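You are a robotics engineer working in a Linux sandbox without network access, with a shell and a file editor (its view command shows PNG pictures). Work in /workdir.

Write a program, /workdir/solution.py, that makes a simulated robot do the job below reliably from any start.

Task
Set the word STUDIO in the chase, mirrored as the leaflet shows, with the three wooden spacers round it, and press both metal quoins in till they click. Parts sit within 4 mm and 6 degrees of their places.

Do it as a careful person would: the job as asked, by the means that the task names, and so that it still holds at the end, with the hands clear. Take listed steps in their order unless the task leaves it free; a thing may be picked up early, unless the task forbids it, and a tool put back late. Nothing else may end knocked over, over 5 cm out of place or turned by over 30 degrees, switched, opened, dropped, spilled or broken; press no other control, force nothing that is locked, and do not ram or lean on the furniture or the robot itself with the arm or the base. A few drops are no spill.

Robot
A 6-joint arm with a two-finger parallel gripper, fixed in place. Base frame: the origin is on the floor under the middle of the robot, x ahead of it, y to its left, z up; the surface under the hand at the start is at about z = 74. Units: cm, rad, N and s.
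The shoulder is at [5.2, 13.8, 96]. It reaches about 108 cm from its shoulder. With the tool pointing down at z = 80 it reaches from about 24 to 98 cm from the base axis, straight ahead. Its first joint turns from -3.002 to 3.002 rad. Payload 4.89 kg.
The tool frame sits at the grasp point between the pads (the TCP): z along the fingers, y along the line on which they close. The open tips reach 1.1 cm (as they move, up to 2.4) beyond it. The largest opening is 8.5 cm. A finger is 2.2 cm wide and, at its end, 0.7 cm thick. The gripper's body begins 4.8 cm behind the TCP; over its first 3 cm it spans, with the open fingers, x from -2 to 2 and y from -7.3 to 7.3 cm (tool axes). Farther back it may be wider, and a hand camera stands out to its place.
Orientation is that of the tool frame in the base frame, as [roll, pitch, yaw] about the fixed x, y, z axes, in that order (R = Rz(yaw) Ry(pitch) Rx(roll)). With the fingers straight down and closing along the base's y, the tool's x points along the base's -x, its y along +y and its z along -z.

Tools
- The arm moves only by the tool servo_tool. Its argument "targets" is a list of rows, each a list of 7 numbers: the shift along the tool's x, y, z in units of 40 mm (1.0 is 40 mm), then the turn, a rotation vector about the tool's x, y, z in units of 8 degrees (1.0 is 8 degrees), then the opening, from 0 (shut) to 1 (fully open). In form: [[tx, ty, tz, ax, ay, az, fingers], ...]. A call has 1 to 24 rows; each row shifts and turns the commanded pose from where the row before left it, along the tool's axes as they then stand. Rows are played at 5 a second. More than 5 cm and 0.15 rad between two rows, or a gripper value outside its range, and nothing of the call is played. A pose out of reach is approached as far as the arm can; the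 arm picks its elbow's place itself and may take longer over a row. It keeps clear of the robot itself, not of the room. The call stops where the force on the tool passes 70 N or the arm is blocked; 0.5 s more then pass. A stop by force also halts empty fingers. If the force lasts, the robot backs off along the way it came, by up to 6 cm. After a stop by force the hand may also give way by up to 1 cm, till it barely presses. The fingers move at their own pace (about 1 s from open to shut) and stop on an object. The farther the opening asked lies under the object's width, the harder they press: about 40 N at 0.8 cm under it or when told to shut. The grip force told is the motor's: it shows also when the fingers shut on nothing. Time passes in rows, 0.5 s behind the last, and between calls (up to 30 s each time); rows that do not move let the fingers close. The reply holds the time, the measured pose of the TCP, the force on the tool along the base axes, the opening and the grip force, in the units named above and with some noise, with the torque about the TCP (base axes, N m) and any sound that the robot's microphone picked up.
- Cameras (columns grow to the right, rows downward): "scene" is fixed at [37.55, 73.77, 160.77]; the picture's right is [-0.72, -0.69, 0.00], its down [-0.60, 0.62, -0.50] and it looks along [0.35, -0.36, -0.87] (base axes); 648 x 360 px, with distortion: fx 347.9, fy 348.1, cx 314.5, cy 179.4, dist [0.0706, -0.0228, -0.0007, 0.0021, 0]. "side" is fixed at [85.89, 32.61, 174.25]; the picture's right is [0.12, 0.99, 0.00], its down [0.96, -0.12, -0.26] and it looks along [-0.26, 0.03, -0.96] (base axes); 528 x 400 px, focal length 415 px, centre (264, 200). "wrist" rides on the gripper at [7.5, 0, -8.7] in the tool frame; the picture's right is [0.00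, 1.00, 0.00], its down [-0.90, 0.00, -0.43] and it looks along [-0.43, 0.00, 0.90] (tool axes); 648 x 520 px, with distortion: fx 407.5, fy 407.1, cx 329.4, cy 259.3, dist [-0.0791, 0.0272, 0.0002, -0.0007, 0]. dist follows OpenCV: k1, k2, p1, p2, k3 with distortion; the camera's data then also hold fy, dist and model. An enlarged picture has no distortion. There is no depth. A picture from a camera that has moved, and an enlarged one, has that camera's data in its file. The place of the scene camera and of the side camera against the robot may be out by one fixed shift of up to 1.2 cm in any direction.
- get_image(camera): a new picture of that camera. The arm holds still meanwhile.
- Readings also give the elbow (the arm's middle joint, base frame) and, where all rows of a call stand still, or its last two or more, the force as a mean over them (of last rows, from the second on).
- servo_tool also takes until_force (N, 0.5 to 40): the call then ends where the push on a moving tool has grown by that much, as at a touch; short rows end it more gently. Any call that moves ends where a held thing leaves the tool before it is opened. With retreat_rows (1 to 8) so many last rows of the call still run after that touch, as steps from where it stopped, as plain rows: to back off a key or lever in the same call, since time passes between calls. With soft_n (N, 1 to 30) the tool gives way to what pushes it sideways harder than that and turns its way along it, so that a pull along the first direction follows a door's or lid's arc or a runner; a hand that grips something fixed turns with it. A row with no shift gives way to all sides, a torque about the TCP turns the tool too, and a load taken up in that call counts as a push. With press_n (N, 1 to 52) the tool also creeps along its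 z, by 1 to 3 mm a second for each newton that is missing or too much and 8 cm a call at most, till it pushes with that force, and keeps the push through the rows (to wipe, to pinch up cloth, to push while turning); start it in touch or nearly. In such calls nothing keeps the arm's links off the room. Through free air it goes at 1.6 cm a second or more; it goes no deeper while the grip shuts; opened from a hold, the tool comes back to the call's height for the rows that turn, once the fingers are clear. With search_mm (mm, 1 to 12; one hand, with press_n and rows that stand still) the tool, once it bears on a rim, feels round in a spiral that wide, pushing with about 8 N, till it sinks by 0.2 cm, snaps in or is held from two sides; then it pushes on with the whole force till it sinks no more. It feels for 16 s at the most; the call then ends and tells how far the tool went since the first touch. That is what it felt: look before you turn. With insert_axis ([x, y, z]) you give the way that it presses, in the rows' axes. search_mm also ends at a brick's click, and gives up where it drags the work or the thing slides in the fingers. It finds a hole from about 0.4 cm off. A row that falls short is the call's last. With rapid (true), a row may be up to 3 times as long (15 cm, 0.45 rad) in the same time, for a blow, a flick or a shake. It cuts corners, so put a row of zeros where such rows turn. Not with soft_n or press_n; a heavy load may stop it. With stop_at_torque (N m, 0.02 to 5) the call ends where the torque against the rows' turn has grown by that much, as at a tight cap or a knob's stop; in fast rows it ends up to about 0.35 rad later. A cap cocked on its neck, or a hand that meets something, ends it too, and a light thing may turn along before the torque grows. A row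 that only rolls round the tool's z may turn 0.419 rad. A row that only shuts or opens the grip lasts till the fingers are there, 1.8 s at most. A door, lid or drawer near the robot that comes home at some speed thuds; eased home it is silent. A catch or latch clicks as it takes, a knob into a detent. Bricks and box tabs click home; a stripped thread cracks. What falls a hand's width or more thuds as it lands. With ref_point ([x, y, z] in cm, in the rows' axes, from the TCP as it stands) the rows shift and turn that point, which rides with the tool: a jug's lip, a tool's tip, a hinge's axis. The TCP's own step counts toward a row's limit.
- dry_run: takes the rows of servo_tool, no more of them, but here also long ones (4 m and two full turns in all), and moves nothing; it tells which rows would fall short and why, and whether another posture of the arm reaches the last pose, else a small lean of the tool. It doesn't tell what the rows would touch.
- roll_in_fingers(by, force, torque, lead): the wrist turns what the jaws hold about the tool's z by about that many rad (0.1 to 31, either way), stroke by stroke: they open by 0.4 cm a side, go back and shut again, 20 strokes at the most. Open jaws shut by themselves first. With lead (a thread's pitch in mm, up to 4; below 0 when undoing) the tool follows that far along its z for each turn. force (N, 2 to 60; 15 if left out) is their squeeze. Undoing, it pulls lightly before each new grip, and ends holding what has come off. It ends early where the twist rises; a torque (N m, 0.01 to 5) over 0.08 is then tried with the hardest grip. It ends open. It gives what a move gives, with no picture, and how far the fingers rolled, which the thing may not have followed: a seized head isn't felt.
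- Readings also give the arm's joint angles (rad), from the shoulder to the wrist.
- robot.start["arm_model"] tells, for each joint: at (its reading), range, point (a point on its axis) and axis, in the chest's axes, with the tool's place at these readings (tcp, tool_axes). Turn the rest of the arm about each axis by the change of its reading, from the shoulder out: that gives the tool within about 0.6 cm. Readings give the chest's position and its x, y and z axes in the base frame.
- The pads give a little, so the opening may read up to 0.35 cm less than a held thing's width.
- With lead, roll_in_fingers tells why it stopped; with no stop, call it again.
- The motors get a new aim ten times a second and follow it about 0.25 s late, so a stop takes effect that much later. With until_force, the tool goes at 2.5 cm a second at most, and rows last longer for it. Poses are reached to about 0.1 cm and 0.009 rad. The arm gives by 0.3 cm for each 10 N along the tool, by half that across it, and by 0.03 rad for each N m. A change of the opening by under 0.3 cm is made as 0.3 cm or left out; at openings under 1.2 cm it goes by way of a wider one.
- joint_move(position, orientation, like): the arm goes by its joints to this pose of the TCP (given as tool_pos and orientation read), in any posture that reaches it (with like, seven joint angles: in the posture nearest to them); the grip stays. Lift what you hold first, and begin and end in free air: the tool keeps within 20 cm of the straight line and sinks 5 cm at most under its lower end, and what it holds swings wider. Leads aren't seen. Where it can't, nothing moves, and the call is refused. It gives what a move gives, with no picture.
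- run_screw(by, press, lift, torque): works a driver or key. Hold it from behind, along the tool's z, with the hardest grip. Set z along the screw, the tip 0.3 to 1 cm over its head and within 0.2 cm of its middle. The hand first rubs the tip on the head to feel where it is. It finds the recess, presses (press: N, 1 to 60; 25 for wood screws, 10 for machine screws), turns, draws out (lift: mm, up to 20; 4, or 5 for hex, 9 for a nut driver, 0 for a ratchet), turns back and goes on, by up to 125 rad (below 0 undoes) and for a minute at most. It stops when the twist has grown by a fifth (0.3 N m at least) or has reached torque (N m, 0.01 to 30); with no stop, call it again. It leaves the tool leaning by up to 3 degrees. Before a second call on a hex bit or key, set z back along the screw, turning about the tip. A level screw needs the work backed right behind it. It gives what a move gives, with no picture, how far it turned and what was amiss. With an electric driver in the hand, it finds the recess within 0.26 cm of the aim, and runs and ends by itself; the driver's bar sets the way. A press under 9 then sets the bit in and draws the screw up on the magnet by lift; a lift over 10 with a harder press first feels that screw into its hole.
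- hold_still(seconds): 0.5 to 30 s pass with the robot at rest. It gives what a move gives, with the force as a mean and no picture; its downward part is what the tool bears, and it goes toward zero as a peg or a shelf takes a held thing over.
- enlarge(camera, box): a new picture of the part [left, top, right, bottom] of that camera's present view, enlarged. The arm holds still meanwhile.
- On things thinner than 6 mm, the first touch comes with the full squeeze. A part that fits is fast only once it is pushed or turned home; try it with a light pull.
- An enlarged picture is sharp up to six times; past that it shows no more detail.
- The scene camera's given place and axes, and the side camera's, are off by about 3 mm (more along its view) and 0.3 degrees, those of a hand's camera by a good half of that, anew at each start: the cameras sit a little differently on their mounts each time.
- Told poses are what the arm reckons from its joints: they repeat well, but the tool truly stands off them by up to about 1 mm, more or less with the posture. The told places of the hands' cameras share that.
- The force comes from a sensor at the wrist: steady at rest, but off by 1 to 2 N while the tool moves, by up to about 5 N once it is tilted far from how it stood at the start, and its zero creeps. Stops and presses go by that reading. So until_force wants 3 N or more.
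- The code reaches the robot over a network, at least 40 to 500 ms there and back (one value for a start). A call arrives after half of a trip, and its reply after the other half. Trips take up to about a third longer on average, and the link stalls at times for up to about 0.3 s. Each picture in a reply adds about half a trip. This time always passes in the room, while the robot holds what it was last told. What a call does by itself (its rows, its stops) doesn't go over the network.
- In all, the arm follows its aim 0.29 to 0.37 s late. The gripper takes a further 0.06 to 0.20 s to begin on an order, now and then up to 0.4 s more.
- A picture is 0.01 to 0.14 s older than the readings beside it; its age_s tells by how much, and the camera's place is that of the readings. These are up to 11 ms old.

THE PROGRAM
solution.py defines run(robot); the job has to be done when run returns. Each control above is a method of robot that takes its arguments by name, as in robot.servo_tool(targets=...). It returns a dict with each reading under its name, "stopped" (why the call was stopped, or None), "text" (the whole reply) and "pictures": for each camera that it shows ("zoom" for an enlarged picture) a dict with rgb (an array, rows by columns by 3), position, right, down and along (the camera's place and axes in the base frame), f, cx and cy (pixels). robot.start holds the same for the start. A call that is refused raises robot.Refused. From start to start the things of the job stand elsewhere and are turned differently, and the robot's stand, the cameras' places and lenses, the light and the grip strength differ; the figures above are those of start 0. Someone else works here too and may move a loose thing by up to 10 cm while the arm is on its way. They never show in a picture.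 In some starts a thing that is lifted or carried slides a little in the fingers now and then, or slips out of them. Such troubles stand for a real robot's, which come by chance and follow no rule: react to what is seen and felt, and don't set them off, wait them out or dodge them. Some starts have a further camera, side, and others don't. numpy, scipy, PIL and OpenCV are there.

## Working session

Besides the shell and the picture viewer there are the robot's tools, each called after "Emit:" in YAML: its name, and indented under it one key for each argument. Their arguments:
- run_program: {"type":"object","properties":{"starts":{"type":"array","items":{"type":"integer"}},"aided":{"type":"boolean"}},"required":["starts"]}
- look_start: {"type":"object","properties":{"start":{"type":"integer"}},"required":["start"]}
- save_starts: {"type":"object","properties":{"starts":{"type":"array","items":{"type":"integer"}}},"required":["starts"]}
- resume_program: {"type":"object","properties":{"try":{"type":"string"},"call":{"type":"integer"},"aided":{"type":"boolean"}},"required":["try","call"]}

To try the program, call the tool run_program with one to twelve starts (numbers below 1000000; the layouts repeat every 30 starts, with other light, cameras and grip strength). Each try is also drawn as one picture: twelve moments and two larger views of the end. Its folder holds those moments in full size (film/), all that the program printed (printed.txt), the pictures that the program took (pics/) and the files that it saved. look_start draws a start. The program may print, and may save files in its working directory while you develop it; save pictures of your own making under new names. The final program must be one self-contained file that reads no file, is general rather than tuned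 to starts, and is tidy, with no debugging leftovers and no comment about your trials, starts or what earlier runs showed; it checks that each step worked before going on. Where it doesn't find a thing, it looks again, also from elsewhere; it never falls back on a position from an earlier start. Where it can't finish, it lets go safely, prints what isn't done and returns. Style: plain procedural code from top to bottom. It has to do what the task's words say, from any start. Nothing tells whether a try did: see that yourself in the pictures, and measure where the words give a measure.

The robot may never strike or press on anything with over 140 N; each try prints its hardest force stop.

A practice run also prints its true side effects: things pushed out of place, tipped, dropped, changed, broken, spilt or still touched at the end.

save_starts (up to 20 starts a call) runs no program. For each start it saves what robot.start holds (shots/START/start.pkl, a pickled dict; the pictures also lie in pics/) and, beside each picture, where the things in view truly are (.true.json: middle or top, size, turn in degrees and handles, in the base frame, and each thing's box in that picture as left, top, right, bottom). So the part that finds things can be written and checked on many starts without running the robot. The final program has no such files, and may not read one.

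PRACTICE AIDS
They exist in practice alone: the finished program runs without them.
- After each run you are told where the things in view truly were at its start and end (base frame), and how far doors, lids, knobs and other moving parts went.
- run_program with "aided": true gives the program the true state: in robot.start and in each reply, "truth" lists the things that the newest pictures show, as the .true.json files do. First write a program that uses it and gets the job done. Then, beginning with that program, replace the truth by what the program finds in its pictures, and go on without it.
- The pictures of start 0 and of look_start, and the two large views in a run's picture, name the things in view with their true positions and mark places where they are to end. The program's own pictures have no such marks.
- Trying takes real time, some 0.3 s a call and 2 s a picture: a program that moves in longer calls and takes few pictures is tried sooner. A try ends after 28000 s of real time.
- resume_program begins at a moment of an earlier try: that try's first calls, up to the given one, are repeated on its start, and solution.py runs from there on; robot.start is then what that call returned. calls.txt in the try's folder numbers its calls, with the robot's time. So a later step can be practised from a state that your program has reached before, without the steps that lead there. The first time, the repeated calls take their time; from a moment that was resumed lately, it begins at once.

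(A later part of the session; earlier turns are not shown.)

```bash
cd /workdir && cat src/p3_cam.py src/p4_chase.py
```

```text
# ---------------------------------------------------------------- pictures

def as_view(picture):
    eye = np.eye(4)
    eye[:3] = np.c_[picture["right"], picture["down"], picture["along"], picture["position"]]
    return {"rgb": np.asarray(picture["rgb"]), "told": eye, "eye": eye, "blind": [],
            "focal": np.array([picture["f"], picture.get("fy", picture["f"])]),
            "centre": np.array([picture["cx"], picture["cy"]]) - 0.5, "dist": picture.get("dist", np.zeros(5))}


def snap(job):
    """A picture from the wrist camera, with its corrected pose and the fingers that stand in it."""
    view = as_view(job["robot"].get_image(camera="wrist")["pictures"]["wrist"])
    view["eye"] = view["told"] @ job["mount"]
    view["blind"] = [(T, half + 0.08) for T, half in finger_boxes(job["tool"], job["width"])]
    return develop(view)


def project(view, points, eye=None):
    eye = view["eye"] if eye is None else eye
    local = (points - eye[:3, 3]) @ eye[:3, :3]
    depth = np.maximum(local[..., 2], 0.1)
    x, y = local[..., 0] / depth, local[..., 1] / depth
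    k1, k2, p1, p2, k3 = view["dist"]
    r2 = np.minimum(x * x + y * y, 1.5)
    scale = 1 + r2 * (k1 + r2 * (k2 + r2 * k3)) + 2 * (p1 * y + p2 * x).clip(-0.02, 0.02)
    return np.stack([x * scale + p2 * r2, y * scale + p1 * r2], -1) * view["focal"] + view["centre"]


def scale_at(view, point):
    """Pixels per cm."""
    return view["focal"][0] / norm(point - view["eye"][:3, 3])


def in_frame(view, pixels, margin):
    height, width = view["rgb"].shape[:2]
    return ((pixels > margin) & (pixels < (width - margin, height - margin - 18))).all(-1)


def sample(image, pixels):
    pixels = np.clip(pixels, -9, 9999).astype(np.float32)
    return cv2.remap(image, pixels[..., 0], pixels[..., 1], cv2.INTER_LINEAR, borderMode=cv2.BORDER_REPLICATE)


def level_grid(middle, reach, cell):
    """Points on a level square round a point; rows run along x and columns along y."""
    steps = np.arange(-int(reach / cell), int(reach / cell) + 1) * cell
    return np.stack(np.meshgrid(steps, steps, [0.0], indexing="ij"), -1)[:, :, 0] + middle


def develop(view):
    """Add the pictures that edges and colours are read from."""
    red, green, blue = np.log(view["rgb"].astype(np.float32) + 25).transpose(2, 0, 1)
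    tones = np.dstack([(red + green + blue) / 3, 1.5 * (red - green), 1.5 * (green - blue)])
    view["tones"] = cv2.GaussianBlur(tones, (0, 0), 0.7)
    view["tint"] = -np.diff(np.log(cv2.GaussianBlur(view["rgb"].astype(np.float32), (0, 0), 0.8) + 10), axis=2)
    return view


def find_edges(view, pixels, across, radius):
    """For each pixel, the offset along `across` to the likeliest edge within the radius, and its strength."""
    steps = np.arange(-radius - 1.5, radius + 1.6, 0.5)
    line = pixels[:, None] + steps[:, None] * across[:, None]
    along = across[:, None, ::-1] * (1, -1)
    profile = np.mean([sample(view["tones"], line + k * along) for k in (-2, -1, 0, 1, 2)], axis=0)
    slope = norm(profile[:, 4:] - profile[:, :-4], axis=2)
    before, here, after, steps = slope[:, :-2], slope[:, 1:-1], slope[:, 2:], steps[3:-3]
    merit = (here >= before) * (here > after) * here * np.exp(-(steps / radius) ** 2)
    best = np.arange(len(pixels)), merit.argmax(1)
    bend = np.minimum(before[best] - 2 * here[best] + after[best], -1e-6)
    fraction = np.clip(0.25 * (before[best] - after[best]) / bend, -0.25, 0.25)
    return steps[best[1]] + fraction, here[best] * (merit[best] > 0)


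def visible_edges(view, edges, T, screens, eye):
    """The edge points of a thing at T that the view shows: their own places, their pixels and their normals."""
    to_eye = unit(apply(inv(T), eye[:3, 3]) - edges[:, :3])
    left, right = (to_eye * edges[:, 6:9]).sum(1), (to_eye * edges[:, 9:12]).sum(1)
    edges = edges[(left * right < 0) | (np.minimum(left, right) > edges[:, 12])]
    points = apply(T, edges[:, :3])
    pixels = project(view, points, eye)
    along = unit(project(view, apply(T, edges[:, :3] + 0.01 * edges[:, 3:6]), eye) - pixels + 1e-9)
    seen = in_frame(view, pixels, 6) & ~hidden(screens, eye[:3, 3], points)
    return edges[seen, :3], pixels[seen], along[seen, ::-1] * (1, -1)


def fit_edges(views, edges, T, freedom, radii, screens=(), axes=None, mount_freedom=None):
    """Move a thing from T till its edges lie on those in the views.

    freedom tells how far it may shift along and turn about the given axes (the base's if none).
    With mount_freedom the camera's place on the hand is fitted as well.
    Returns the pose, the share of its edges that the pictures bear out, and the camera's correction.
    """
    pivot = pose(T[:3, 3])
    if axes is not None:
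        pivot[:3, :3] = axes[:3, :3]
    local = inv(pivot) @ T
    spread = np.r_[freedom, np.zeros(6) if mount_freedom is None else mount_freedom]
    basis = np.diag(spread)[spread > 0]
    x = np.zeros(len(basis))

    def unpack(values):
        twelve = values @ basis
        return pivot @ nudge(twelve[:6]) @ local, nudge(twelve[6:])

    def misfit(values, matches):
        thing, mount = unpack(values)
        return np.concatenate([((project(view, apply(thing, points), view["eye"] @ mount) - found) * across).sum(1)
                               for view, points, found, across, _ in matches])

    support = 0.0
    for radius in radii:
        thing, mount = unpack(x)
        matches = []
        for view in views:
            points, pixels, across = visible_edges(view, edges, thing, [*view["blind"], *screens], view["eye"] @ mount)
            if len(points):
                offset, strength = find_edges(view, pixels, across, radius)
                matches.append((view, points, pixels + offset[:, None] * across, across, strength))
        if sum(len(match[1]) for match in matches) < 12:
            return T, 0.0, np.eye(4)
        clarity = np.clip((np.concatenate([match[4] for match in matches]) - 0.025) / 0.08, 0, 1)
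        error = misfit(x, matches)
        slopes = np.stack([(misfit(x + 1e-3 * e, matches) - error) / 1e-3 for e in np.eye(len(x))], 1)
        step = np.zeros(len(x))
        for _ in range(6):
            weight = 0.3 * clarity / (1 + ((error + slopes @ step) / (0.3 * radius)) ** 2)
            step = np.linalg.solve(slopes.T @ (slopes * weight[:, None]) + np.eye(len(x)),
                                   -slopes.T @ (weight * error) - x)
        x = x + step
        support = float(np.mean(clarity * np.exp(-((error + slopes @ step) / (0.6 * radius)) ** 2)))
    thing, mount = unpack(x)
    return thing, support, mount


# ---------------------------------------------------------------- finding the chase

def spot_chase(job, view):
    """The chase's rough pose from its dark frame on the bright plate, and how well that pattern shows."""
    cell, eye = 0.35, view["eye"]
    height = job["table"] + 1.5
    grid = level_grid(eye[:3, 3] + eye[:3, 2] * (height - eye[2, 3]) / eye[2, 2], 60, cell)
    pixels = project(view, grid)
    grey = np.log(sample(view["rgb"], pixels).mean(2, dtype=np.float32) + 10)
    contrast = np.clip(grey - cv2.blur(grey, (21, 21)), -0.25, 0.25) * sample(clear_pixels(view), pixels)
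    patch = level_grid(np.zeros(3), 19, cell)
    best = (-1.0, None)
    for turn in range(0, 360, 3):
        x, y, _ = np.moveaxis(apply(pose(z=-turn), patch), -1, 0)
        plate, *walls = [(x > r[0]) & (x < r[1]) & (y > r[2]) & (y < r[3]) for r in (PLATE,) + WALLS]
        dark = np.any(walls, axis=0)
        pattern = (plate & ~dark) / (plate & ~dark).sum() - dark / dark.sum()
        match = cv2.filter2D(contrast, -1, pattern.astype(np.float32), borderType=cv2.BORDER_CONSTANT)
        if match.max() > best[0]:
            place = grid[np.unravel_index(match.argmax(), match.shape)]
            best = (match.max(), pose((place[0], place[1], job["table"] - PLATE[4]), z=turn))
    return best[1], best[0]


def outline_mask(view, boxes, grow):
    """The pixels that the boxes cover, grown by a margin."""
    mask = np.zeros(view["rgb"].shape[:2], np.uint8)
    for a_box in boxes:
        ends = corners(a_box)
        points = np.vstack([ends, (ends[:, None] + ends).reshape(-1, 3) / 2])
        points = points[(points - view["eye"][:3, 3]) @ view["eye"][:3, 2] > 1]
        if len(points) > 2:
            cv2.fillConvexPoly(mask, cv2.convexHull(project(view, points).round().astype(np.int32)), 1)
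    return cv2.dilate(mask, np.ones((2 * grow + 1,) * 2, np.uint8)) > 0


def clear_pixels(view):
    """1 where the picture shows the room, 0 on the fingers and along the border."""
    clear = np.zeros(view["rgb"].shape[:2], np.float32)
    clear[2:-20, 2:-2] = 1
    return clear * ~outline_mask(view, view["blind"], 3)


def camera_pose(job, point, distance, heading, slant):
    """The tool pose from which the camera sees a point clear of the fingers, slant degrees off the vertical."""
    T = facing_down(point, heading, 14 - slant)
    return T @ pose(-job["camera"][:3, 3] - distance * pose(y=-14)[:3, 2])


def look_from_above(job, point, distance=44.0):
    """A picture of a place on the table, taken from above the height of everything on it."""
    out = point[:2] - job["shoulder"][:2]
    heading = np.degrees(np.arctan2(out[1], out[0])) + 180
    for slant in (14, 5, 22, -5, 30, -15, 38, 46):
        T = camera_pose(job, point, distance / np.cos(np.radians(slant)), heading, slant)
        if in_reach(job, T):
            travel(job, T, OPEN)
            return snap(job)
    return None


def find_chase(job):
    """Find the chase in the scene picture and confirm it from the wrist, else search the table for it."""
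    guess = spot_chase(job, as_view(job["robot"].start["pictures"]["scene"]))[0][:3, 3]
    sweep = [apply(pose(job["shoulder"] * (1, 1, 0), z=turn), (out, 0, job["table"]))
             for out in (60, 80, 42) for turn in (20, 0, 40, -20, 60, -40)]
    for point in [guess] + sweep:
        for _ in range(2):
            view = look_from_above(job, point)
            if view is None:
                break
            rough, match = spot_chase(job, view)
            if match < 0.12:
                break
            T, support, _ = fit_edges([view], CHASE_EDGES, rough, (1, 1, 0.3, 0, 0, 0.05), (6, 4, 3, 2))
            if support > 0.4 and norm(T[:2, 3] - point[:2]) < 8:
                bed = project(view, apply(T, level_grid(np.zeros(3), 4, 0.5)))
                job["chase"], job["white"] = T, np.median(sample(view["tint"], bed), axis=(0, 1))
                return
            point = rough[:3, 3]
    raise Trouble("the chase was not found")


def measure_chase(job):
    """Touch the bed for its height, then fit the chase and the camera's mounting to views from three sides."""
    chase = job["chase"]
    travel(job, chase @ facing_down((0, 0, tip_reach(0) + 4), -90), 0)
    move(job, shifted(job["aim"], -3 * UP))
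    if feel(job, -2 * UP) and abs(job["tool"][2, 3] - tip_reach(0) - chase[2, 3]) < 0.8:
        chase[2, 3] = job["tool"][2, 3] - tip_reach(0)
        job["table"] = chase[2, 3] + PLATE[4]
    views = []
    for x, heading, distance, slant in ((-3, 180, 21, 16), (0, -90, 27, 25), (0, -90, 19, 10), (4, 0, 21, 16)):
        T = chase @ camera_pose(job, (x, -1, 0), distance, heading, slant)
        if in_reach(job, T):
            travel(job, T, OPEN)
            views.append(snap(job))
    chase, support, mount = fit_edges(views, CHASE_EDGES, chase, (1, 1, 0, 0, 0, 0.03), (10, 8, 6, 4, 3, 2, 1.5),
                                      mount_freedom=(0.1, 0.1, 0.15, 0.002, 0.002, 0.002))
    if support < 0.3:
        raise Trouble("the chase could not be measured")
    job["chase"], job["mount"] = chase, job["mount"] @ mount
```

```bash
cd /workdir && cat src/p5_find.py src/p6_plan.py
```

```text
# ---------------------------------------------------------------- finding the leaflet and the parts

SEED_HEIGHT = 1.4  # a seed is a point this far above the ground, round which a part is looked for
SURE = 0.5  # the score from which a fit counts


def spot_leaflet(job, views):
    """The leaflet's pose, from where a sheet of its size covers the most paper, and how well its edges show."""
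    ahead = (job["chase"][:3, 3] + 15 * job["chase"][:3, 1]) * (1, 1, 0) + job["table"] * UP
    places = level_grid(ahead, 45, 2.0).reshape(-1, 1, 3)
    inner = [(x, y, 0) for x in np.linspace(-19, 19, 7) for y in np.linspace(2, 27.7, 4)]
    outer = [(x, y, 0) for x in (-23, 23) for y in (2, 9, 16, 23)] + [(x, -1, 2) for x in np.linspace(-19, 19, 8)]
    points = apply(SHEET, inner + outer)
    signs = np.r_[np.ones(len(inner)), -np.ones(len(outer))]
    papers = []
    for view in views:
        neutral = (view["tint"] - job["white"]).sum(2) > -0.06
        light = view["tones"][..., 0] > np.median(view["tones"][..., 0][~neutral]) - 0.2
        shown = clear_pixels(view) * ~outline_mask(view, [box(job["chase"], PLATE)], 4)
        papers.append(cv2.blur((((neutral & light) - 0.4) * shown).astype(np.float32), (7, 7)) * clear_pixels(view))
    best = (-np.inf, None)
    for turn in range(-48, 49, 6):
        T = job["chase"] @ pose(z=turn)
        cloud = places + points @ T[:3, :3].T
        match = sum(sample(paper, project(view, cloud)) for view, paper in zip(views, papers)) @ signs
        if match.max() > best[0]:
            best = (match.max(), shifted(T, places[match.argmax(), 0] - T[:3, 3]))
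    return fit_edges(views, SHEET_EDGES, best[1], (2, 2, 0, 0, 0, 0.1), (16, 12, 8, 6, 4, 3))[:2]


def warm_patches(job, view, covers):
    """The middles of the patches of a part's size that are warmer in colour than the table and not covered."""
    cell, eye = 0.2, view["eye"]
    grid = level_grid(np.r_[eye[:2, 3], job["table"] + SEED_HEIGHT], 1.3 * (eye[2, 3] - job["table"]) + 6, cell)
    pixels = project(view, grid)
    warmth = cv2.blur(sample((view["tint"] - job["white"]).sum(2), pixels), (3, 3))
    masks = clear_pixels(view), outline_mask(view, covers, 3), outline_mask(view, [box(job["chase"], PLATE)], 3)
    framed, covered, on_chase = (sample(mask.astype(np.float32), pixels) > 0.5 for mask in masks)
    framed[[0, -1]] = framed[:, [0, -1]] = False
    shown = framed & ~covered
    ground = (warmth < -0.04) | on_chase
    disc = cv2.getStructuringElement(cv2.MORPH_ELLIPSE, (5, 5))
    middles = []
    for mask in (warmth > 0.16, (warmth > -0.06) & ~on_chase):
        mask = cv2.morphologyEx((mask & shown).astype(np.uint8), cv2.MORPH_CLOSE, disc)
        count, labels, stats, _ = cv2.connectedComponentsWithStats(cv2.morphologyEx(mask, cv2.MORPH_OPEN, disc))
        for label in range(1, count):
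            if not 3 < stats[label, cv2.CC_STAT_AREA] * cell ** 2 < 110:
                continue
            patch = labels == label
            rim = (cv2.dilate(patch.astype(np.uint8), np.ones((11, 11), np.uint8)) > 0) & ~patch
            middle = grid[patch].mean(0)
            whole = framed[rim].mean() > 0.93 and (ground | ~shown)[rim].mean() > 0.4
            if whole and all(norm(middle - other) > 1 for other in middles):
                middles.append(middle)
    return middles


def edge_field(view):
    """For each pixel, the direction of its edge as a complex number with twice the angle, fading with contrast."""
    if "field" not in view:
        slope = cv2.Sobel(view["tones"], -1, 1, 0) + 1j * cv2.Sobel(view["tones"], -1, 0, 1)
        field = (slope ** 2).sum(2) / ((abs(slope) ** 2).sum(2) + 0.15 ** 2) * clear_pixels(view)
        view["field"] = np.dstack([field.real, field.imag]).astype(np.float32)
    return view["field"]


def rough_poses(view, seed, guesses):
    """For each guess of a part and the way it lies: the match, name and pose that suit the edges at a seed best,
    and the same for the opposite turn."""
    eye, middle = view["eye"], project(view, seed)
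    cell = 0.16 * scale_at(view, seed)
    field = cv2.GaussianBlur(edge_field(view), (0, 0), 0.56 * cell)
    field = (sample(field, level_grid(np.zeros(3), 100, 1)[..., :2] * cell + middle) @ (1, 1j)).ravel()
    shifts = level_grid(np.zeros(3), 9, 1)[..., :2].reshape(-1, 2).astype(int)
    to_table = inv(project(view, seed + np.eye(3)[:2]) - middle) * cell
    found = []
    for name, rest in guesses:
        place = seed + (half_extent(name, rest, 2) - SEED_HEIGHT) * UP
        fits = []
        for turn in range(0, 180, 2) if name in BARS else range(0, 360, 6):
            T = pose(place, z=turn) @ rest
            _, pixels, across = visible_edges(view, EDGES[name][::2], T, [], eye)
            cells = ((pixels - middle) / cell).round().clip(-90, 90).astype(int) + 100
            values = field[(shifts @ (201, 1))[:, None] + cells @ (201, 1)]
            match = (values @ (across @ (1, -1j)) ** 2).real / (len(cells) + 12)
            fits.append((match.max(), name, shifted(T, np.r_[shifts[match.argmax()] @ to_table, 0])))
        best = int(np.argmax([fit[0] for fit in fits]))
        found += [fits[best]] + ([] if name in BARS else [fits[best - len(fits) // 2]])
    return found


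def colour_match(job, views, name, T):
    """How much of a part's upper side is in sight and has the part's colours, from 0 to 1."""
    skin = SKIN[name][SKIN[name][:, 3:6] @ T[2, :3] > 0.55]
    points = apply(T, skin[:, :3])
    match, count = np.zeros((2, len(skin)))
    for view in views:
        pixels = project(view, points)
        seen = in_frame(view, pixels, 2) & ~hidden(view["blind"] + fixtures(job, name), view["eye"][:3, 3], points)
        tint, own = sample(view["tint"], pixels[None])[0] - job["white"], skin[:, 6:]
        depth = np.clip((tint * own).sum(1) / (own * own).sum(1), 0.4, 2.0)
        off = norm(tint - depth[:, None] * own, axis=1) / np.maximum(0.06, 0.2 * norm(own, axis=1))
        glare = sample(view["rgb"], pixels[None])[0].max(1) > 238
        match += seen * np.maximum(np.exp(-off ** 2), 0.7 * glare)
        count += seen
    return float(np.mean(match / np.maximum(count, 1)))


def fit_part(job, views, name, T):
    """Refine a part's pose, lying flat or, given several views, anyhow. Returns score, name and pose."""
    views = [view for view in views if in_frame(view, project(view, T[:3, 3]), 10)][:3]
    if not views:
        return 0.0, name, T
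    radii = 1.2 + scale_at(views[0], T[:3, 3]) * np.array([0.4, 0.3, 0.22, 0.12, 0.06])
    screens = fixtures(job, name)
    rest = rest_of(T)
    on_bed = hidden([box(job["chase"], PLATE)], T[:3, 3] - 20 * UP, T[None, :3, 3])[0]
    ground = job["chase"][2, 3] if on_bed else job["table"]
    flat = pose((*T[:2, 3], ground + half_extent(name, rest, 2)), z=heading_of(T @ rest[0])) @ rest
    flat, support, _ = fit_edges(views, EDGES[name], flat, (0.5, 0.5, 0, 0, 0, 0.1), radii[2:], screens)
    fits = [(flat, support)]
    if len(views) > 1 and support < 0.8:
        for some, steps in ((views[:1], radii[1:4]), (views, radii)):
            T, support, _ = fit_edges(some, EDGES[name], T, (0.5, 0.5, 0.5, 0.15, 0.15, 0.1), steps, screens)
        fits.append((T, support - 0.08))
    best = (0.0, name, T)
    for T, support in fits:
        if gaps([part_box(name, T)], screens + [table_box(job)]).min() > -0.4:
            best = max(best, (support * np.sqrt(colour_match(job, views, name, T)), name, T), key=lambda fit: fit[0])
    return best


def identify(job, views, seeds, guesses, count):
    """The likeliest parts at the seeds, and the loose parts known to lie there, each as score, name and pose."""
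    rough = [fit for seed in seeds for fit in rough_poses(views[0], seed, guesses)]
    rough = sorted(rough, key=lambda fit: -fit[0])[:5 * count]
    rough.sort(key=lambda fit: -fit[0] * (0.3 + colour_match(job, views[:1], *fit[1:])))
    known = [(0, name, T) for name, T in job["parts"].items()
             if name not in job["done"] and norm(seeds - T[:3, 3], axis=1).min() < 4.5]
    return [fit_part(job, views, name, T) for _, name, T in rough[:count] + known]


def note_parts(job, fits):
    """Keep the best fit of each part, if it is good and no better one has its place, and forget what was
    thought to lie there. A known part moves far only on a very good fit. Returns the parts kept."""
    taken, placed = {"table": table_box(job)}, {}
    for score, name, T in sorted(fits, key=lambda fit: -fit[0]):
        if score > SURE and name not in taken and gaps([part_box(name, T)], taken.values()).min() > -0.4:
            taken[name] = part_box(name, T)
            if score > 1.3 * SURE or apart(T, job["parts"].get(name, T))[0] < 2.5:
                placed[name] = T
    for name, T in list(job["parts"].items()):
        if placed and name not in job["done"] and gaps([part_box(name, T)], map(taken.get, placed)).min() < -0.4:
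            del job["parts"][name]
    job["parts"].update(placed)
    return placed


def likely_lies(job, wanted):
    """Each loose part lying in its usual way, and the wanted one in all ways."""
    loose = [name for name in SIZE if name not in job["done"] and name != job["held"]]
    return [(name, rest) for name in loose for rest in rests(name)[:None if name == wanted else 1]]


def spot_parts(job, views, wanted=None):
    """Fits for the patches in the views that no other known part accounts for."""
    covers = leaflet_boxes(job) + [part_box(name, job["parts"][name]) for name in job["done"]]
    settled = [T[:2, 3] for name, T in job["parts"].items() if name != wanted]
    fits = []
    for index, view in enumerate(views):
        for seed in warm_patches(job, view, covers + held_boxes(job, job["tool"])):
            if all(norm(seed[:2] - place) > 0.9 for place in settled):
                fits += identify(job, views[index:] + views[:index], [seed], likely_lies(job, wanted), 6)
                settled += [T[:2, 3] for score, _, T in fits if score > 0.75]
    return fits


def survey(job, distance, spread):
    """Pictures of the table all round the chase. Notes where the leaflet stands."""
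    spots = spread * np.array([(-26, -5, 0), (-26, 18, 0), (0, 14, 0), (26, 18, 0), (26, -5, 0), (0, -7, 0)])
    views = [view for view in (look_from_above(job, spot, distance) for spot in apply(job["chase"], spots)) if view]
    leaflet, support = spot_leaflet(job, views)
    if support > 0.3:
        job["leaflet"] = leaflet
    return views


def look_twice(job, point, distance):
    """Near pictures of a place from two sides."""
    angles = ((0, 0, 21), (70, 0, 3), (90, 3, 33), (140, 10, 8), (160, 14, 28), (220, 18, 45))
    options = [(cost, camera_pose(job, point, distance + more, heading, slant))
               for heading in range(0, 360, 30) for cost, more, slant in angles]
    views = []
    for _ in range(2):
        roll = wrist_roll(job, job["aim"])
        for _, tool in sorted(options, key=lambda option: option[0] + 40 * abs(wrist_roll(job, option[1]) - roll)):
            ray = unit((tool @ job["camera"])[:3, 3] - point)
            if all(ray @ unit(view["eye"][:3, 3] - point) < 0.92 for view in views) and room(job, [tool], OPEN) > 1.5:
                travel(job, tool, OPEN)
                views.append(snap(job))
                break
    return views


def rummage(job, name, near):
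    """Fits for a part that may lie any way up, on or against other things, near a place."""
    views = look_twice(job, near, 33 if name in BARS else 25)
    slope = 5 if name in BARS else 24
    tilts = (pose(), pose(x=24), pose(x=-24), pose(y=slope), pose(y=-slope))
    seeds = level_grid(np.r_[near[:2], job["table"] + SEED_HEIGHT], 5.2, 2.6).reshape(-1, 3)
    for seed in seeds:
        column = seed + np.arange(0.2 - SEED_HEIGHT, 2, 0.2)[:, None] * UP
        seed[2] += 0.2 * hidden(obstacles(job, name), seed + 4 * UP, column).sum()
    guesses = [(name, tilt @ rest) for rest in rests(name) for tilt in tilts]
    return identify(job, views, seeds, guesses, 40) if views else []


def search(job, name):
    """Look for a part round the place where it was last, then all over the table."""
    if (near := job["last seen"].get(name)) is not None:
        views = look_twice(job, near, 42)
        if name in note_parts(job, spot_parts(job, views, name)) or note_parts(job, rummage(job, name, near)):
            return
    for distance, spread in ((44, 1.5), (52, 0.8)):
        if name in note_parts(job, spot_parts(job, survey(job, distance, spread), name)):
            return
    raise Trouble("it was not found")


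def locate(job, name):
    """The pose of a part, confirmed by near pictures against its other turns and the other parts."""
    for _ in range(4):
        if name not in job["parts"]:
            search(job, name)
        near = job["last seen"][name] = job["parts"][name][:3, 3]
        views = look_twice(job, near, 31 if name in BARS else 21)
        before = job["parts"].pop(name)
        if not views:
            raise Trouble("the camera can't get to it")
        seed = near + (SEED_HEIGHT - half_extent(name, before, 2)) * UP
        fits = [fit_part(job, views, name, before @ pose(z=turn)) for turn in (0, 180)]
        fits += identify(job, views, [seed], likely_lies(job, name), 5) + spot_parts(job, views, name)
        found = note_parts(job, fits)
        if name in found and apart(found[name], before)[0] < 2.5:
            return found[name]
    raise Trouble("it could not be made out")


# ---------------------------------------------------------------- keeping clear

def table_box(job, height=0.0):
    return box(pose(job["table"] * UP), (-200, 200, -200, 200, -10, height))


def leaflet_boxes(job):
    if "leaflet" not in job:
        return []
    return [box(job["leaflet"] @ SHEET, SHEET_SPAN + (-5, 0)), box(job["leaflet"], (-21, 21, 10, 19.5, 0, 18))]


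def fixtures(job, but=None):
    """The leaflet, the chase and the parts that are set, as boxes."""
    spans = [PLATE] + [wall + (0, WALL_HEIGHT) for wall in WALLS] if "chase" in job else []
    return (leaflet_boxes(job) + [box(job["chase"], span) for span in spans]
            + [part_box(name, job["parts"][name]) for name in job["done"] if name != but])


def obstacles(job, but=None):
    """All that is on the table, as boxes."""
    loose = [part_box(name, T) for name, T in job["parts"].items() if name != but and name not in job["done"]]
    return fixtures(job, but) + loose


def held_boxes(job, tool):
    """The held part, if any, with room for it to sag in the fingers."""
    if not job["held"]:
        return []
    T, half = part_box(job["held"], tool @ inv(job["grip"]))
    return [(T, half + 0.08 * half.max() * abs(T[2, :3]))]


def room(job, poses, width, but=None, travelling=False):
    """The least gap between the hand at these poses and all things but one; -inf where it can't reach.

    When travelling, what it holds counts too, and a part may lie anywhere on the table.
    """
    if not all(in_reach(job, T, 0 if travelling else 1) for T in poses):
        return -np.inf
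    hand = [piece for T in poses
            for piece in finger_boxes(T, width) + body_boxes(job, T) + travelling * held_boxes(job, T)]
    return gaps(hand, obstacles(job, but) + [table_box(job, 2.2 * travelling)]).min()


def route(job, start, goal, widths):
    """The lowest clear way from above one pose to above another: straight, or bent towards the front of the chase."""
    bends = [(0, 0.5)] + list(itertools.product((0.5, 1), (0.5, 0, 1)) if "chase" in job else ())
    options = itertools.product((0, 1, 2, 3, 4, 6, 9, 13, 18, 24, 30), bends)
    for rise, (bend, turned) in sorted(options, key=lambda option: option[0] + 7 * option[1][0]):
        level = min(start[2, 3], goal[2, 3]) + rise
        first, last = (raised(job, T, level) for T in (start, goal))
        if any(room(job, [first, last], width, travelling=True) < 0.7 for width in widths):
            continue
        poses = [first] + way(job, first, last, 3.0)
        if bend:
            middle = (first[:3, 3] + last[:3, 3]) / 2
            middle[:2] += bend * (apply(job["chase"], (0, -8, 0)) - middle)[:2]
            corner = poses[round(turned * (len(poses) - 1))]
            corner = shifted(corner, middle - corner[:3, 3])
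            poses = [first] + way(job, first, corner, 3.0) + way(job, corner, last, 3.0)
        if all(room(job, poses, width, travelling=True) > 0.7 for width in widths):
            return poses
    raise Trouble("there is no clear way")


def raised(job, T, level):
    """A pose lifted to a level, and drawn in by a little where the arm would fall short."""
    inward = unit((job["shoulder"] - T[:3, 3]) * (1, 1, 0))
    lifted = [shifted(T, max(0, level - T[2, 3]) * (UP + share * inward)) for share in (0, 0.25, 0.5)]
    return next((T for T in lifted if in_reach(job, T, 0.3)), lifted[0])


def travel(job, goal, opening=None):
    """Go up, across and down to a pose, setting the fingers on the way across."""
    poses = route(job, job["aim"], goal, {job["width"], job["width"] if opening is None else opening})
    stopped = poses[0][2, 3] > job["aim"][2, 3] and move(job, poses[0])
    job["opening"] = job["opening"] if opening is None else opening
    stopped = stopped or play(job, poses[1:] + poses[-1:] * max(1, 6 - len(poses)))
    stopped = stopped or (poses[-1][2, 3] > goal[2, 3] and move(job, goal))
    if stopped or apart(job["tool"], goal)[0] > 0.8:
        raise Trouble(stopped or "the arm fell short")


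# ---------------------------------------------------------------- choosing grips
# A grip is the tool's pose in the frame of the part.

def span_of(name, grip):
    """The size of a part between the pads."""
    return SIZE[name][np.argmax(abs(grip[:3, 1]))]


def seat_of(name):
    x, y, turn = SEAT[name]
    return pose((x, y, SIZE[name][2] / 2), z=turn)


def uprightness(name, T):
    """1 for a part that is the right way up, 0 for one on its side, -1 for one upside down."""
    return round(max((T @ twin)[2, 2] for twin in twins(name)))


def on_edge(T):
    return abs(T[2, :3]).max() < 0.9


def seating_grips(name):
    """Shallow grips with which a part can go into its place, the fingers clear of the walls and its neighbours."""
    if name in QUOINS:
        x, y, tips, headings = 0, -0.45, 1.15, (-90,) if name == "long quoin" else (-90, 90)
    elif name in BARS:
        x, y, tips, headings = 2.0, 0, 1.3 if name == "narrow bar" else 1.2, (0,)
    else:
        x, y, tips, headings = 0.6 * (name == "I"), 0, 1.2, (0, 180)
    grips = [facing_down((x, y, tips - SIZE[name][2] / 2), heading) for heading in headings]
    return [shifted(grip, tip_reach(span_of(name, grip)) * UP) for grip in grips]


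def backed(T, by):
    return T @ pose((0, 0, -by))


def opening_for(job, name, T, grip):
    """An opening with which the hand can come to a grip on a part at T, or None."""
    tool, width = T @ grip, span_of(name, grip)
    if tool[2, 2] < -0.5 and room(job, [tool], width, name) > 0.15:
        for spare in (1.8, 0.9, 0.5):
            if room(job, [tool, backed(tool, 2), backed(tool, 4)], width + spare, name) > 0.2:
                return width + spare
    return None


def plan_seating(job, name, T):
    """The pose, grip and opening with which a part can go straight into the chase, or None."""
    seat = job["chase"] @ seat_of(name)
    options = [(abs(wrist_roll(job, T @ twin @ grip) - wrist_roll(job, seat @ grip)), T @ twin, grip)
               for grip in seating_grips(name) if room(job, [backed(seat @ grip, 3)], 6, name) > 0.7
               for twin in twins(name)]
    for _, twin, grip in sorted(options, key=lambda option: option[0]):
        opening = opening_for(job, name, twin, grip)
        if opening:
            return twin, grip, opening
    return None


def deep_grips(name, T, rolls):
    """Grips to move a part with, or to give it a quarter roll that leaves it more upright,
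    each as cost, grip and the way it will lie."""
    for heading, roll in itertools.product((0, 90, 180, 270), rolls):
        frame = inv(rest_of(T)) @ pose(z=heading)
        rest = pose(y=roll) @ inv(frame)
        _, width, height = abs(frame[:3, :3].T) @ SIZE[name]
        if width > 6.5 or (roll and uprightness(name, rest) <= uprightness(name, T)):
            continue
        leans = {0: (0, 15, -15, 30, -30, 45, -40, 55), 90: (50, 55), -90: (-40, -35)}[roll]
        cants, shorts = ((0,), (0.25, 0.55)) if roll else ((0, 8, -8, 16, -16, 24, -24), (-0.3, 0.2, 0.5))
        offsets = (0, 3, -3, 6, -6) if name in BARS else (0,)
        for lean, cant, offset, short in itertools.product(leans, cants, offsets, shorts):
            grip = frame @ facing_down((offset, 0, max(0, height / 2 - 1.8)), 0, lean) @ pose(x=cant)
            cost = abs(lean) + 4 * abs(cant) + 10 * abs(offset) + 30 * short + 20 * half_extent(name, rest, 2)
            yield cost, backed(grip, tip_reach(width) + short), rest


def tipping_grips(name, T):
    """Grips to stand a bar that lies on its side on an edge, from where it topples upright; in the same form."""
    rest = rest_of(T)
    height = half_extent(name, rest, 2) - 0.65 + tip_reach(SIZE[name][2])
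    for offset, heading, tilt in itertools.product((0, 3, -3), (0, 180), (38, -38)):
        yield abs(offset), inv(rest) @ facing_down((offset, 0, height), heading), pose(x=tilt) @ rest


def shifting_grips(job, name, T, righting):
    """The grips that the hand can take to move a part or to right it, best first, as grip, opening and way to lie."""
    if righting and name in BARS and uprightness(name, T) < 1:
        options = tipping_grips(name, T)
    else:
        options = deep_grips(name, T, (90, -90) if righting else (0,))
    for _, grip, rest in sorted(options, key=lambda option: option[0]):
        if opening := opening_for(job, name, T, grip):
            yield grip, opening, rest


def handy(job, name, T):
    """Whether a part that is let go at T can then be seated or, if it is not upright yet, be righted."""
    if on_edge(T):
        T = pose((*T[:2, 3], job["table"] + SIZE[name][2] / 2), z=heading_of(T[:, 0]))
    return plan_seating(job, name, T) if uprightness(name, T) == 1 else any(shifting_grips(job, name, T, True))


def free_place(job, name, grip, rest, near):
    """A pose on the table, near the given one, where a part can be put down and taken up again in a better way."""
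    middle = np.r_[job["chase"][:2, 3], job["table"] + half_extent(name, rest, 2)]
    spots = [spot for spot in level_grid(middle, 48, 3.0).reshape(-1, 3)
             if cv2.pointPolygonTest(job["area"], spot[:2].tolist(), True) > 2
             and 38 < norm((spot - job["shoulder"])[:2]) < 84]
    roll = wrist_roll(job, near @ grip)
    for spot in sorted(spots, key=lambda spot: norm(spot - near[:3, 3])):
        poses = [pose(spot, z=turn) @ rest for turn in range(0, 360, 15)]
        clearances = gaps([part_box(name, T) for T in poses], obstacles(job, name)).min(1)
        poses = [T for T, gap in zip(poses, clearances) if gap > 2.2]
        for T in sorted(poses, key=lambda T: abs(wrist_roll(job, T @ grip) - roll)):
            if opening_for(job, name, T, grip) and handy(job, name, T):
                return T
    return None


def plan_shift(job, name, T):
    """The grip, opening and place with which a part gets more upright or, failing that, easier to take."""
    for righting in (True, False):
        for grip, opening, rest in itertools.islice(shifting_grips(job, name, T, righting), 10):
            place = free_place(job, name, grip, rest, T)
            if place is not None:
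                return grip, opening, place
    return None
```

```bash
cd /workdir && ls runs/019_start8 && cat runs/019_start8/printed.txt | tail -40; cat dev/x_debug.py dev/x_drop.py dev/tr.sh dev/mk.sh
```

```text
calls.txt
film
film.png
log.pkl
pics
printed.txt
solution.py
trace.txt
wide bar: test drop
block: it is no longer where it was
O: test drop
U: test drop
T: test drop
narrow bar: test drop
narrow bar: the fingers did not get hold of it
Giving up: the narrow bar could not be set
Not done: narrow bar, long quoin, short quoin
END done 8 clicks 0 calls 720 t 1389.6 cpu 130


# ======== debugging wrapper (development only)
import pickle, time, traceback, warnings; warnings.filterwarnings('ignore','Gimbal')
_LOG=[]; _C=[0]; _TR={}; _J=[None]; _N=[0]; _T=[0]; _STK=[]; _TR0={}
_NAME={'wide furniture bar':'wide bar','narrow furniture bar':'narrow bar','short furniture block':'block','long spring quoin':'long quoin','short spring quoin':'short quoin','leaflet':'leaflet',**{f'letter {c.lower()} block':c for c in 'OIDUTSLN'}}
def _p(T):
    return '['+' '.join(f'{v:.2f}' for v in T[:3,3])+' | '+' '.join(f'{v:.1f}' for v in Rotation.from_matrix(T[:3,:3]).as_euler('xyz',True))+']'
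def _f(v):
    if isinstance(v,np.ndarray): return _p(v) if v.shape==(4,4) else str(v.round(2))
    if isinstance(v,float): return f'{v:.2f}'
    if isinstance(v,(tuple,list)): return '('+', '.join(map(_f,v))+')' if len(v)<7 else f'<{len(v)}>'
    if isinstance(v,dict): return 'view' if 'rgb' in v else '{'+', '.join(f'{k}:{_f(x)}' for k,x in v.items())+'}'
    return str(v)
_OUT=open('trace.txt','w')
def _say(*a): print(f'{_N[0]}'+' '*len(_STK),*a,file=_OUT,flush=True)
class _Robot:
    def __init__(s,r): s.r=r; s.start=r.start; s.Refused=r.Refused
    def __getattr__(s,n):
        def call(**k):
            _N[0]+=1
            if _N[0]>1300: raise RuntimeError('too long')
            r=getattr(s.r,n)(**k); _T[0]=r.get('t',_T[0])
            if r.get('truth') and n=='get_image': _TR.update({_NAME[t['name']]:t for t in r['truth']})
            s.last=r
            return r
        return call
def _wrap(name,show=True):
    f=globals()[name]
    def g(job,*a,**k):
        _J[0]=job
        if show: _say(name,*map(_f,a))
        _STK.append(name)
        try: r=f(job,*a,**k)
        except Trouble as e:
            if not hasattr(e,'told'): e.told=1; _say('!!! TROUBLE',e)
            raise
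        finally: _STK.pop()
        if r is not None and _f(r) not in('view','{}'): _say(name,'->',_f(r))
        return r
    globals()[name]=g
for _n in 'find_chase survey measure_chase review locate search pick put_down shift_part seat_type seat_bar seat_quoin press_quoin push_back let_go recover coax shove rummage'.split():
    if _n in globals(): _wrap(_n)
for _n in 'spot_leaflet misfit advance'.split():
    if _n in globals(): _wrap(_n,False)
_play=play
def play(job,poses,**o):
    r=_play(job,poses,**o); rep=job['robot'].last
    extra=[k for k in rep if 'sound' in k or 'heard' in k]
    _C[0]+='snap' in str(rep.get('heard'))
    if o or r or extra:
        c=inv(job['chase']) if 'chase' in job else np.eye(4)
        _say('.',','.join(f'{k[:5]}={v}' for k,v in o.items()),'part' if job['held'] else 'tool',_p(c@job['tool']@inv(job['grip']) if job['held'] else c@job['tool']),'F',(c[:3,:3]@job['force']).round(1),'w',job['width'],('TOUCH' if 'as much as was' in (r or '') else (r or '')[:110]),*[k+':'+str(rep[k]).upper() for k in extra])
    return r
_mg=measure_grip
def measure_grip(job,view):
    g=job['grip']
    try: return _mg(job,view)
    finally:
        t=_TR.get(job['held']); B=job['tool']@inv(g)
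        _say('grip change',job['held'],_p(g@inv(job['grip'])),'sup',_f(_S[-3:]),*(('TRUE',_f(apply(inv(B),t['centre'])),'tilt',t['tilt']) if t else ()))
_fe=fit_edges; _S=[0]
def fit_edges(*a,**k):
    r=_fe(*a,**k); _S.append(r[1])
    if _STK and _STK[-1]=='pick': _say('last look',_f(r[1]),_f(apart(r[0],a[2])[0]))
    return r
_id=identify
def identify(job,view,seed,*a,**k):
    r=_id(job,view,seed,*a,**k); b=sorted(r,key=lambda f:-f[0])[:3]
    if b and b[0][0]>0.3: _say('seed',seed[0][:2].round(1),' '.join(f'{f[1]} {f[0]:.2f}' for f in b))
    return r
_np=note_parts
def note_parts(job,fits):
    r=_np(job,fits)
    if r: _say('noted',*[f"{n}:{max(f[0] for f in fits if f[1]==n):.2f}" for n in r])
    return r
_fp=fit_part
def fit_part(job,views,name,T):
    r=_fp(job,views,name,T)
    if _STK and _STK[-1]=='review': _say('reviewed',_f(r))
    return r
_snap=snap
def snap(job):
    v=_snap(job)
    state={k:(dict(x) if isinstance(x,dict) else list(x) if isinstance(x,list) else x) for k,x in job.items() if k!='robot'}
    _LOG.append(dict({k:v[k] for k in('told','eye','blind','focal','centre','dist')},png=cv2.imencode('.png',v['rgb'])[1],tag='/'.join(_STK),call=_N[0],truth=dict(_TR),job=state))
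    _say('snap',len(_LOG)-1)
    return v
_print=print; _SEEN=set()
def print(*a,**k):
    if k or a not in _SEEN: _print(*(a if k else [str(x)[:200].replace('; the commanded pose is now the measured one','') for x in a]),**k)
    if not k: _SEEN.add(a)
_run=run
def run(robot):
    t0=time.process_time()
    try: _run(_Robot(robot))
    except Exception: _say(traceback.format_exc()); print('CRASH',traceback.format_exc()[-200:])
    finally:
        pickle.dump(_LOG,open('log.pkl','wb'))
        print('END done',len(_J[0]['done']),'clicks',_C[0],'calls',_N[0],'t',_T[0],'cpu',round(time.process_time()-t0))

# ======== development only: opens the fingers over the chase to test the recovery
_RNG=[None]; _ARM=[None]; _DROPS={}
_pick2=pick
def pick(job,name,*a):
    if _RNG[0] is None: _RNG[0]=np.random.default_rng(int(job['robot'].start['pictures']['scene']['rgb'].sum())%9973)
    _ARM[0]=None
    _pick2(job,name,*a)
    if name in BARS and _DROPS.get(name,0)<3 and uprightness(name,a[0])==1: _ARM[0]=_RNG[0].uniform(0,8)
    elif name not in _DROPS and _RNG[0].random()<0.3: _ARM[0]=_RNG[0].uniform(0,10)
_play2=play
def play(job,poses,**o):
    if job['held'] and _ARM[0] is not None and not o:
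        seat=(job['chase']@seat_of(job['held']))[:2,3]
        for i,T in enumerate(poses):
            if norm((T@inv(job['grip']))[:2,3]-seat)<_ARM[0]+1.7:
                _ARM[0]=None; _DROPS[job['held']]=_DROPS.get(job['held'],0)+1; w=job['opening']
                r=_play2(job,poses[:i+1])
                if r: return r
                _say('FORCED DROP',job['held'],_p(in_chase(job)))
                job['opening']=w+1.3; _play2(job,[job['aim']]*3); _play2(job,[shifted(job['aim'],1.5*UP)]); job['opening']=w; _play2(job,[job['aim']]*2)
                return 'test drop'
    return _play2(job,poses,**o)
#!/bin/sh
# tr.sh run pattern before after
n=$(grep -n "$2" /workdir/runs/$1/trace.txt | sed -n "${5:-1}p" | cut -d: -f1); sed -n "$((n-$3)),$((n+$4))p" /workdir/runs/$1/trace.txt | grep -v "seed\|reviewed" | sed 's/-0\.0 /0 /g; s/until=/u/' | cut -c1-150
#!/bin/sh
cd /workdir; cat src/p*.py dev/x_debug.py "$@" > solution.py; python3 -c "import solution"
```

```bash
cd /workdir && grep -n "FORCED\|TROUBLE\|locate ->\|coax\|put_down\|pick \|misfit" runs/019_start8/trace.txt | sed -n '/narrow bar/,$p' | cut -c1-150 | tail -75
```

```text
428:416  pick narrow bar [43.25 13.61 74.99 | 0.0 0.0 -102.8] [2.00 0.00 2.75 | 180.0 0.0 0.0] 3.50
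433:423   FORCED DROP narrow bar [3.00 -8.53 5.65 | 0.2 0.2 -4.7]
434:426   !!! TROUBLE test drop
447:435  locate -> [43.17 17.62 74.89 | 90.0 0.0 80.3]
448:435  misfit -> 14.76
449:435  pick narrow bar [43.17 17.62 74.89 | 90.0 0.0 80.3] [0.00 2.59 0.00 | 90.0 0.0 0.0] 3.70
453:440  put_down [46.02 38.09 75.29 | 128.0 -0.0 180.0]
465:455  locate -> [46.12 37.27 74.71 | 95.1 -0.3 0.2]
466:455  misfit -> 28.69
467:455  pick narrow bar [46.12 37.27 74.71 | 95.1 -0.3 0.2] [0.00 2.59 0.00 | 90.0 0.0 0.0] 3.70
471:461  put_down [46.02 38.09 75.29 | 128.0 0.0 -105.0]
484:478  locate -> [46.28 38.00 75.08 | 89.3 -0.0 75.6]
485:478  misfit -> 22.19
486:478  pick narrow bar [46.28 38.00 75.08 | 89.3 -0.0 75.6] [0.00 2.59 0.00 | 90.0 0.0 0.0] 3.70
490:484  put_down [46.02 38.09 75.29 | 128.0 -0.0 180.0]
502:498  locate -> [46.00 37.04 74.74 | 95.0 -0.4 -0.2]
503:498  misfit -> 28.39
504:498  pick narrow bar [46.00 37.04 74.74 | 95.0 -0.4 -0.2] [0.00 2.59 0.00 | 90.0 0.0 0.0] 3.70
508:504  put_down [46.02 38.09 75.29 | 128.0 0.0 -105.0]
520:520  locate -> [45.77 38.14 74.89 | -90.0 0.0 76.1]
521:520  misfit -> 22.53
522:520  pick narrow bar [45.77 38.14 74.89 | -90.0 0.0 76.1] [0.00 -2.59 0.00 | -90.0 0.0 0.0] 3.70
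526:526  put_down [46.02 38.09 75.29 | -52.0 0.0 180.0]
538:541  locate -> [46.09 37.69 74.80 | 94.9 -0.5 0.4]
539:541  misfit -> 29.14
540:541  pick narrow bar [46.09 37.69 74.80 | 94.9 -0.5 0.4] [0.00 2.59 0.00 | 90.0 0.0 0.0] 3.70
544:547  put_down [46.02 38.09 75.29 | 128.0 0.0 -105.0]
556:564  locate -> [46.17 37.99 74.89 | -90.0 0.0 75.8]
557:564  misfit -> 22.21
558:564  pick narrow bar [46.17 37.99 74.89 | -90.0 0.0 75.8] [0.00 -2.59 0.00 | -90.0 0.0 0.0] 3.70
562:570  put_down [46.02 38.09 75.29 | -52.0 0.0 180.0]
574:584  locate -> [46.03 37.48 74.89 | 90.0 0.0 -0.2]
575:584  misfit -> 28.78
576:584  pick narrow bar [46.03 37.48 74.89 | 90.0 0.0 -0.2] [0.00 2.59 0.00 | 90.0 0.0 0.0] 3.70
580:590  put_down [46.02 38.09 75.29 | 128.0 0.0 -105.0]
592:607  locate -> [44.73 38.40 74.99 | 0.0 0.0 75.0]
593:607  misfit -> 22.47
594:607  pick narrow bar [44.73 38.40 74.99 | 0.0 0.0 -105.0] [2.00 0.00 2.75 | 180.0 0.0 0.0] 3.50
599:614   FORCED DROP narrow bar [-1.62 -5.47 5.59 | -0.4 0.0 -2.2]
600:617   !!! TROUBLE test drop
623:634  locate -> [54.17 21.58 76.66 | 93.1 -0.0 89.6]
624:634  misfit -> 3.02
625:634  pick narrow bar [54.17 21.58 76.66 | 93.1 -0.0 89.6] [0.00 2.78 -0.80 | 74.0 0.0 0.0] 3.70
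629:640   !!! TROUBLE the fingers did not get hold of it
638:645  locate -> [54.18 21.59 76.71 | 93.7 -0.4 89.7]
639:645  misfit -> 3.11
640:645  pick narrow bar [54.18 21.59 76.71 | 93.7 -0.4 89.7] [0.00 2.78 -0.80 | 74.0 0.0 0.0] 3.70
644:651   !!! TROUBLE the fingers did not get hold of it
652:656  locate -> [54.04 21.62 76.79 | 103.8 -1.0 89.7]
653:656  misfit -> 3.13
654:656  pick narrow bar [54.04 21.62 76.79 | 103.8 -1.0 89.7] [0.00 2.78 -0.80 | 74.0 0.0 0.0] 3.70
658:662   !!! TROUBLE the fingers did not get hold of it
666:667  locate -> [53.96 21.62 76.80 | -112.8 1.3 -90.8]
667:667  misfit -> 3.02
668:667  pick narrow bar [53.96 21.62 76.80 | -112.8 1.3 -90.8] [-3.00 -2.64 -1.18 | -66.0 0.0 0.0] 3.70
673:673   !!! TROUBLE the fingers did not get hold of it
682:678  locate -> [54.01 21.57 76.75 | 109.4 -1.4 89.4]
683:678  misfit -> 3.03
684:678  pick narrow bar [54.01 21.57 76.75 | 109.4 -1.4 89.4] [3.00 2.64 -1.18 | 66.0 0.0 0.0] 3.70
689:684   !!! TROUBLE the fingers did not get hold of it
697:689  locate -> [53.97 21.67 76.84 | -110.0 1.3 -90.6]
698:689  misfit -> 3.13
699:689  pick narrow bar [53.97 21.67 76.84 | -110.0 1.3 -90.6] [0.00 -2.64 -1.18 | -66.0 0.0 0.0] 3.70
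703:695   !!! TROUBLE the fingers did not get hold of it
712:700  locate -> [54.00 21.60 76.68 | -112.1 1.6 -90.7]
713:700  misfit -> 2.96
714:700  pick narrow bar [54.00 21.60 76.68 | -112.1 1.6 -90.7] [-6.00 -2.64 -1.18 | -66.0 0.0 0.0] 3.70
718:706   !!! TROUBLE the fingers did not get hold of it
727:711  locate -> [53.99 21.60 76.67 | -112.6 1.6 -90.3]
728:711  misfit -> 2.95
729:711  pick narrow bar [53.99 21.60 76.67 | -112.6 1.6 -90.3] [-6.00 -2.64 -1.18 | -66.0 0.0 0.0] 3.70
733:717   !!! TROUBLE the fingers did not get hold of it
```

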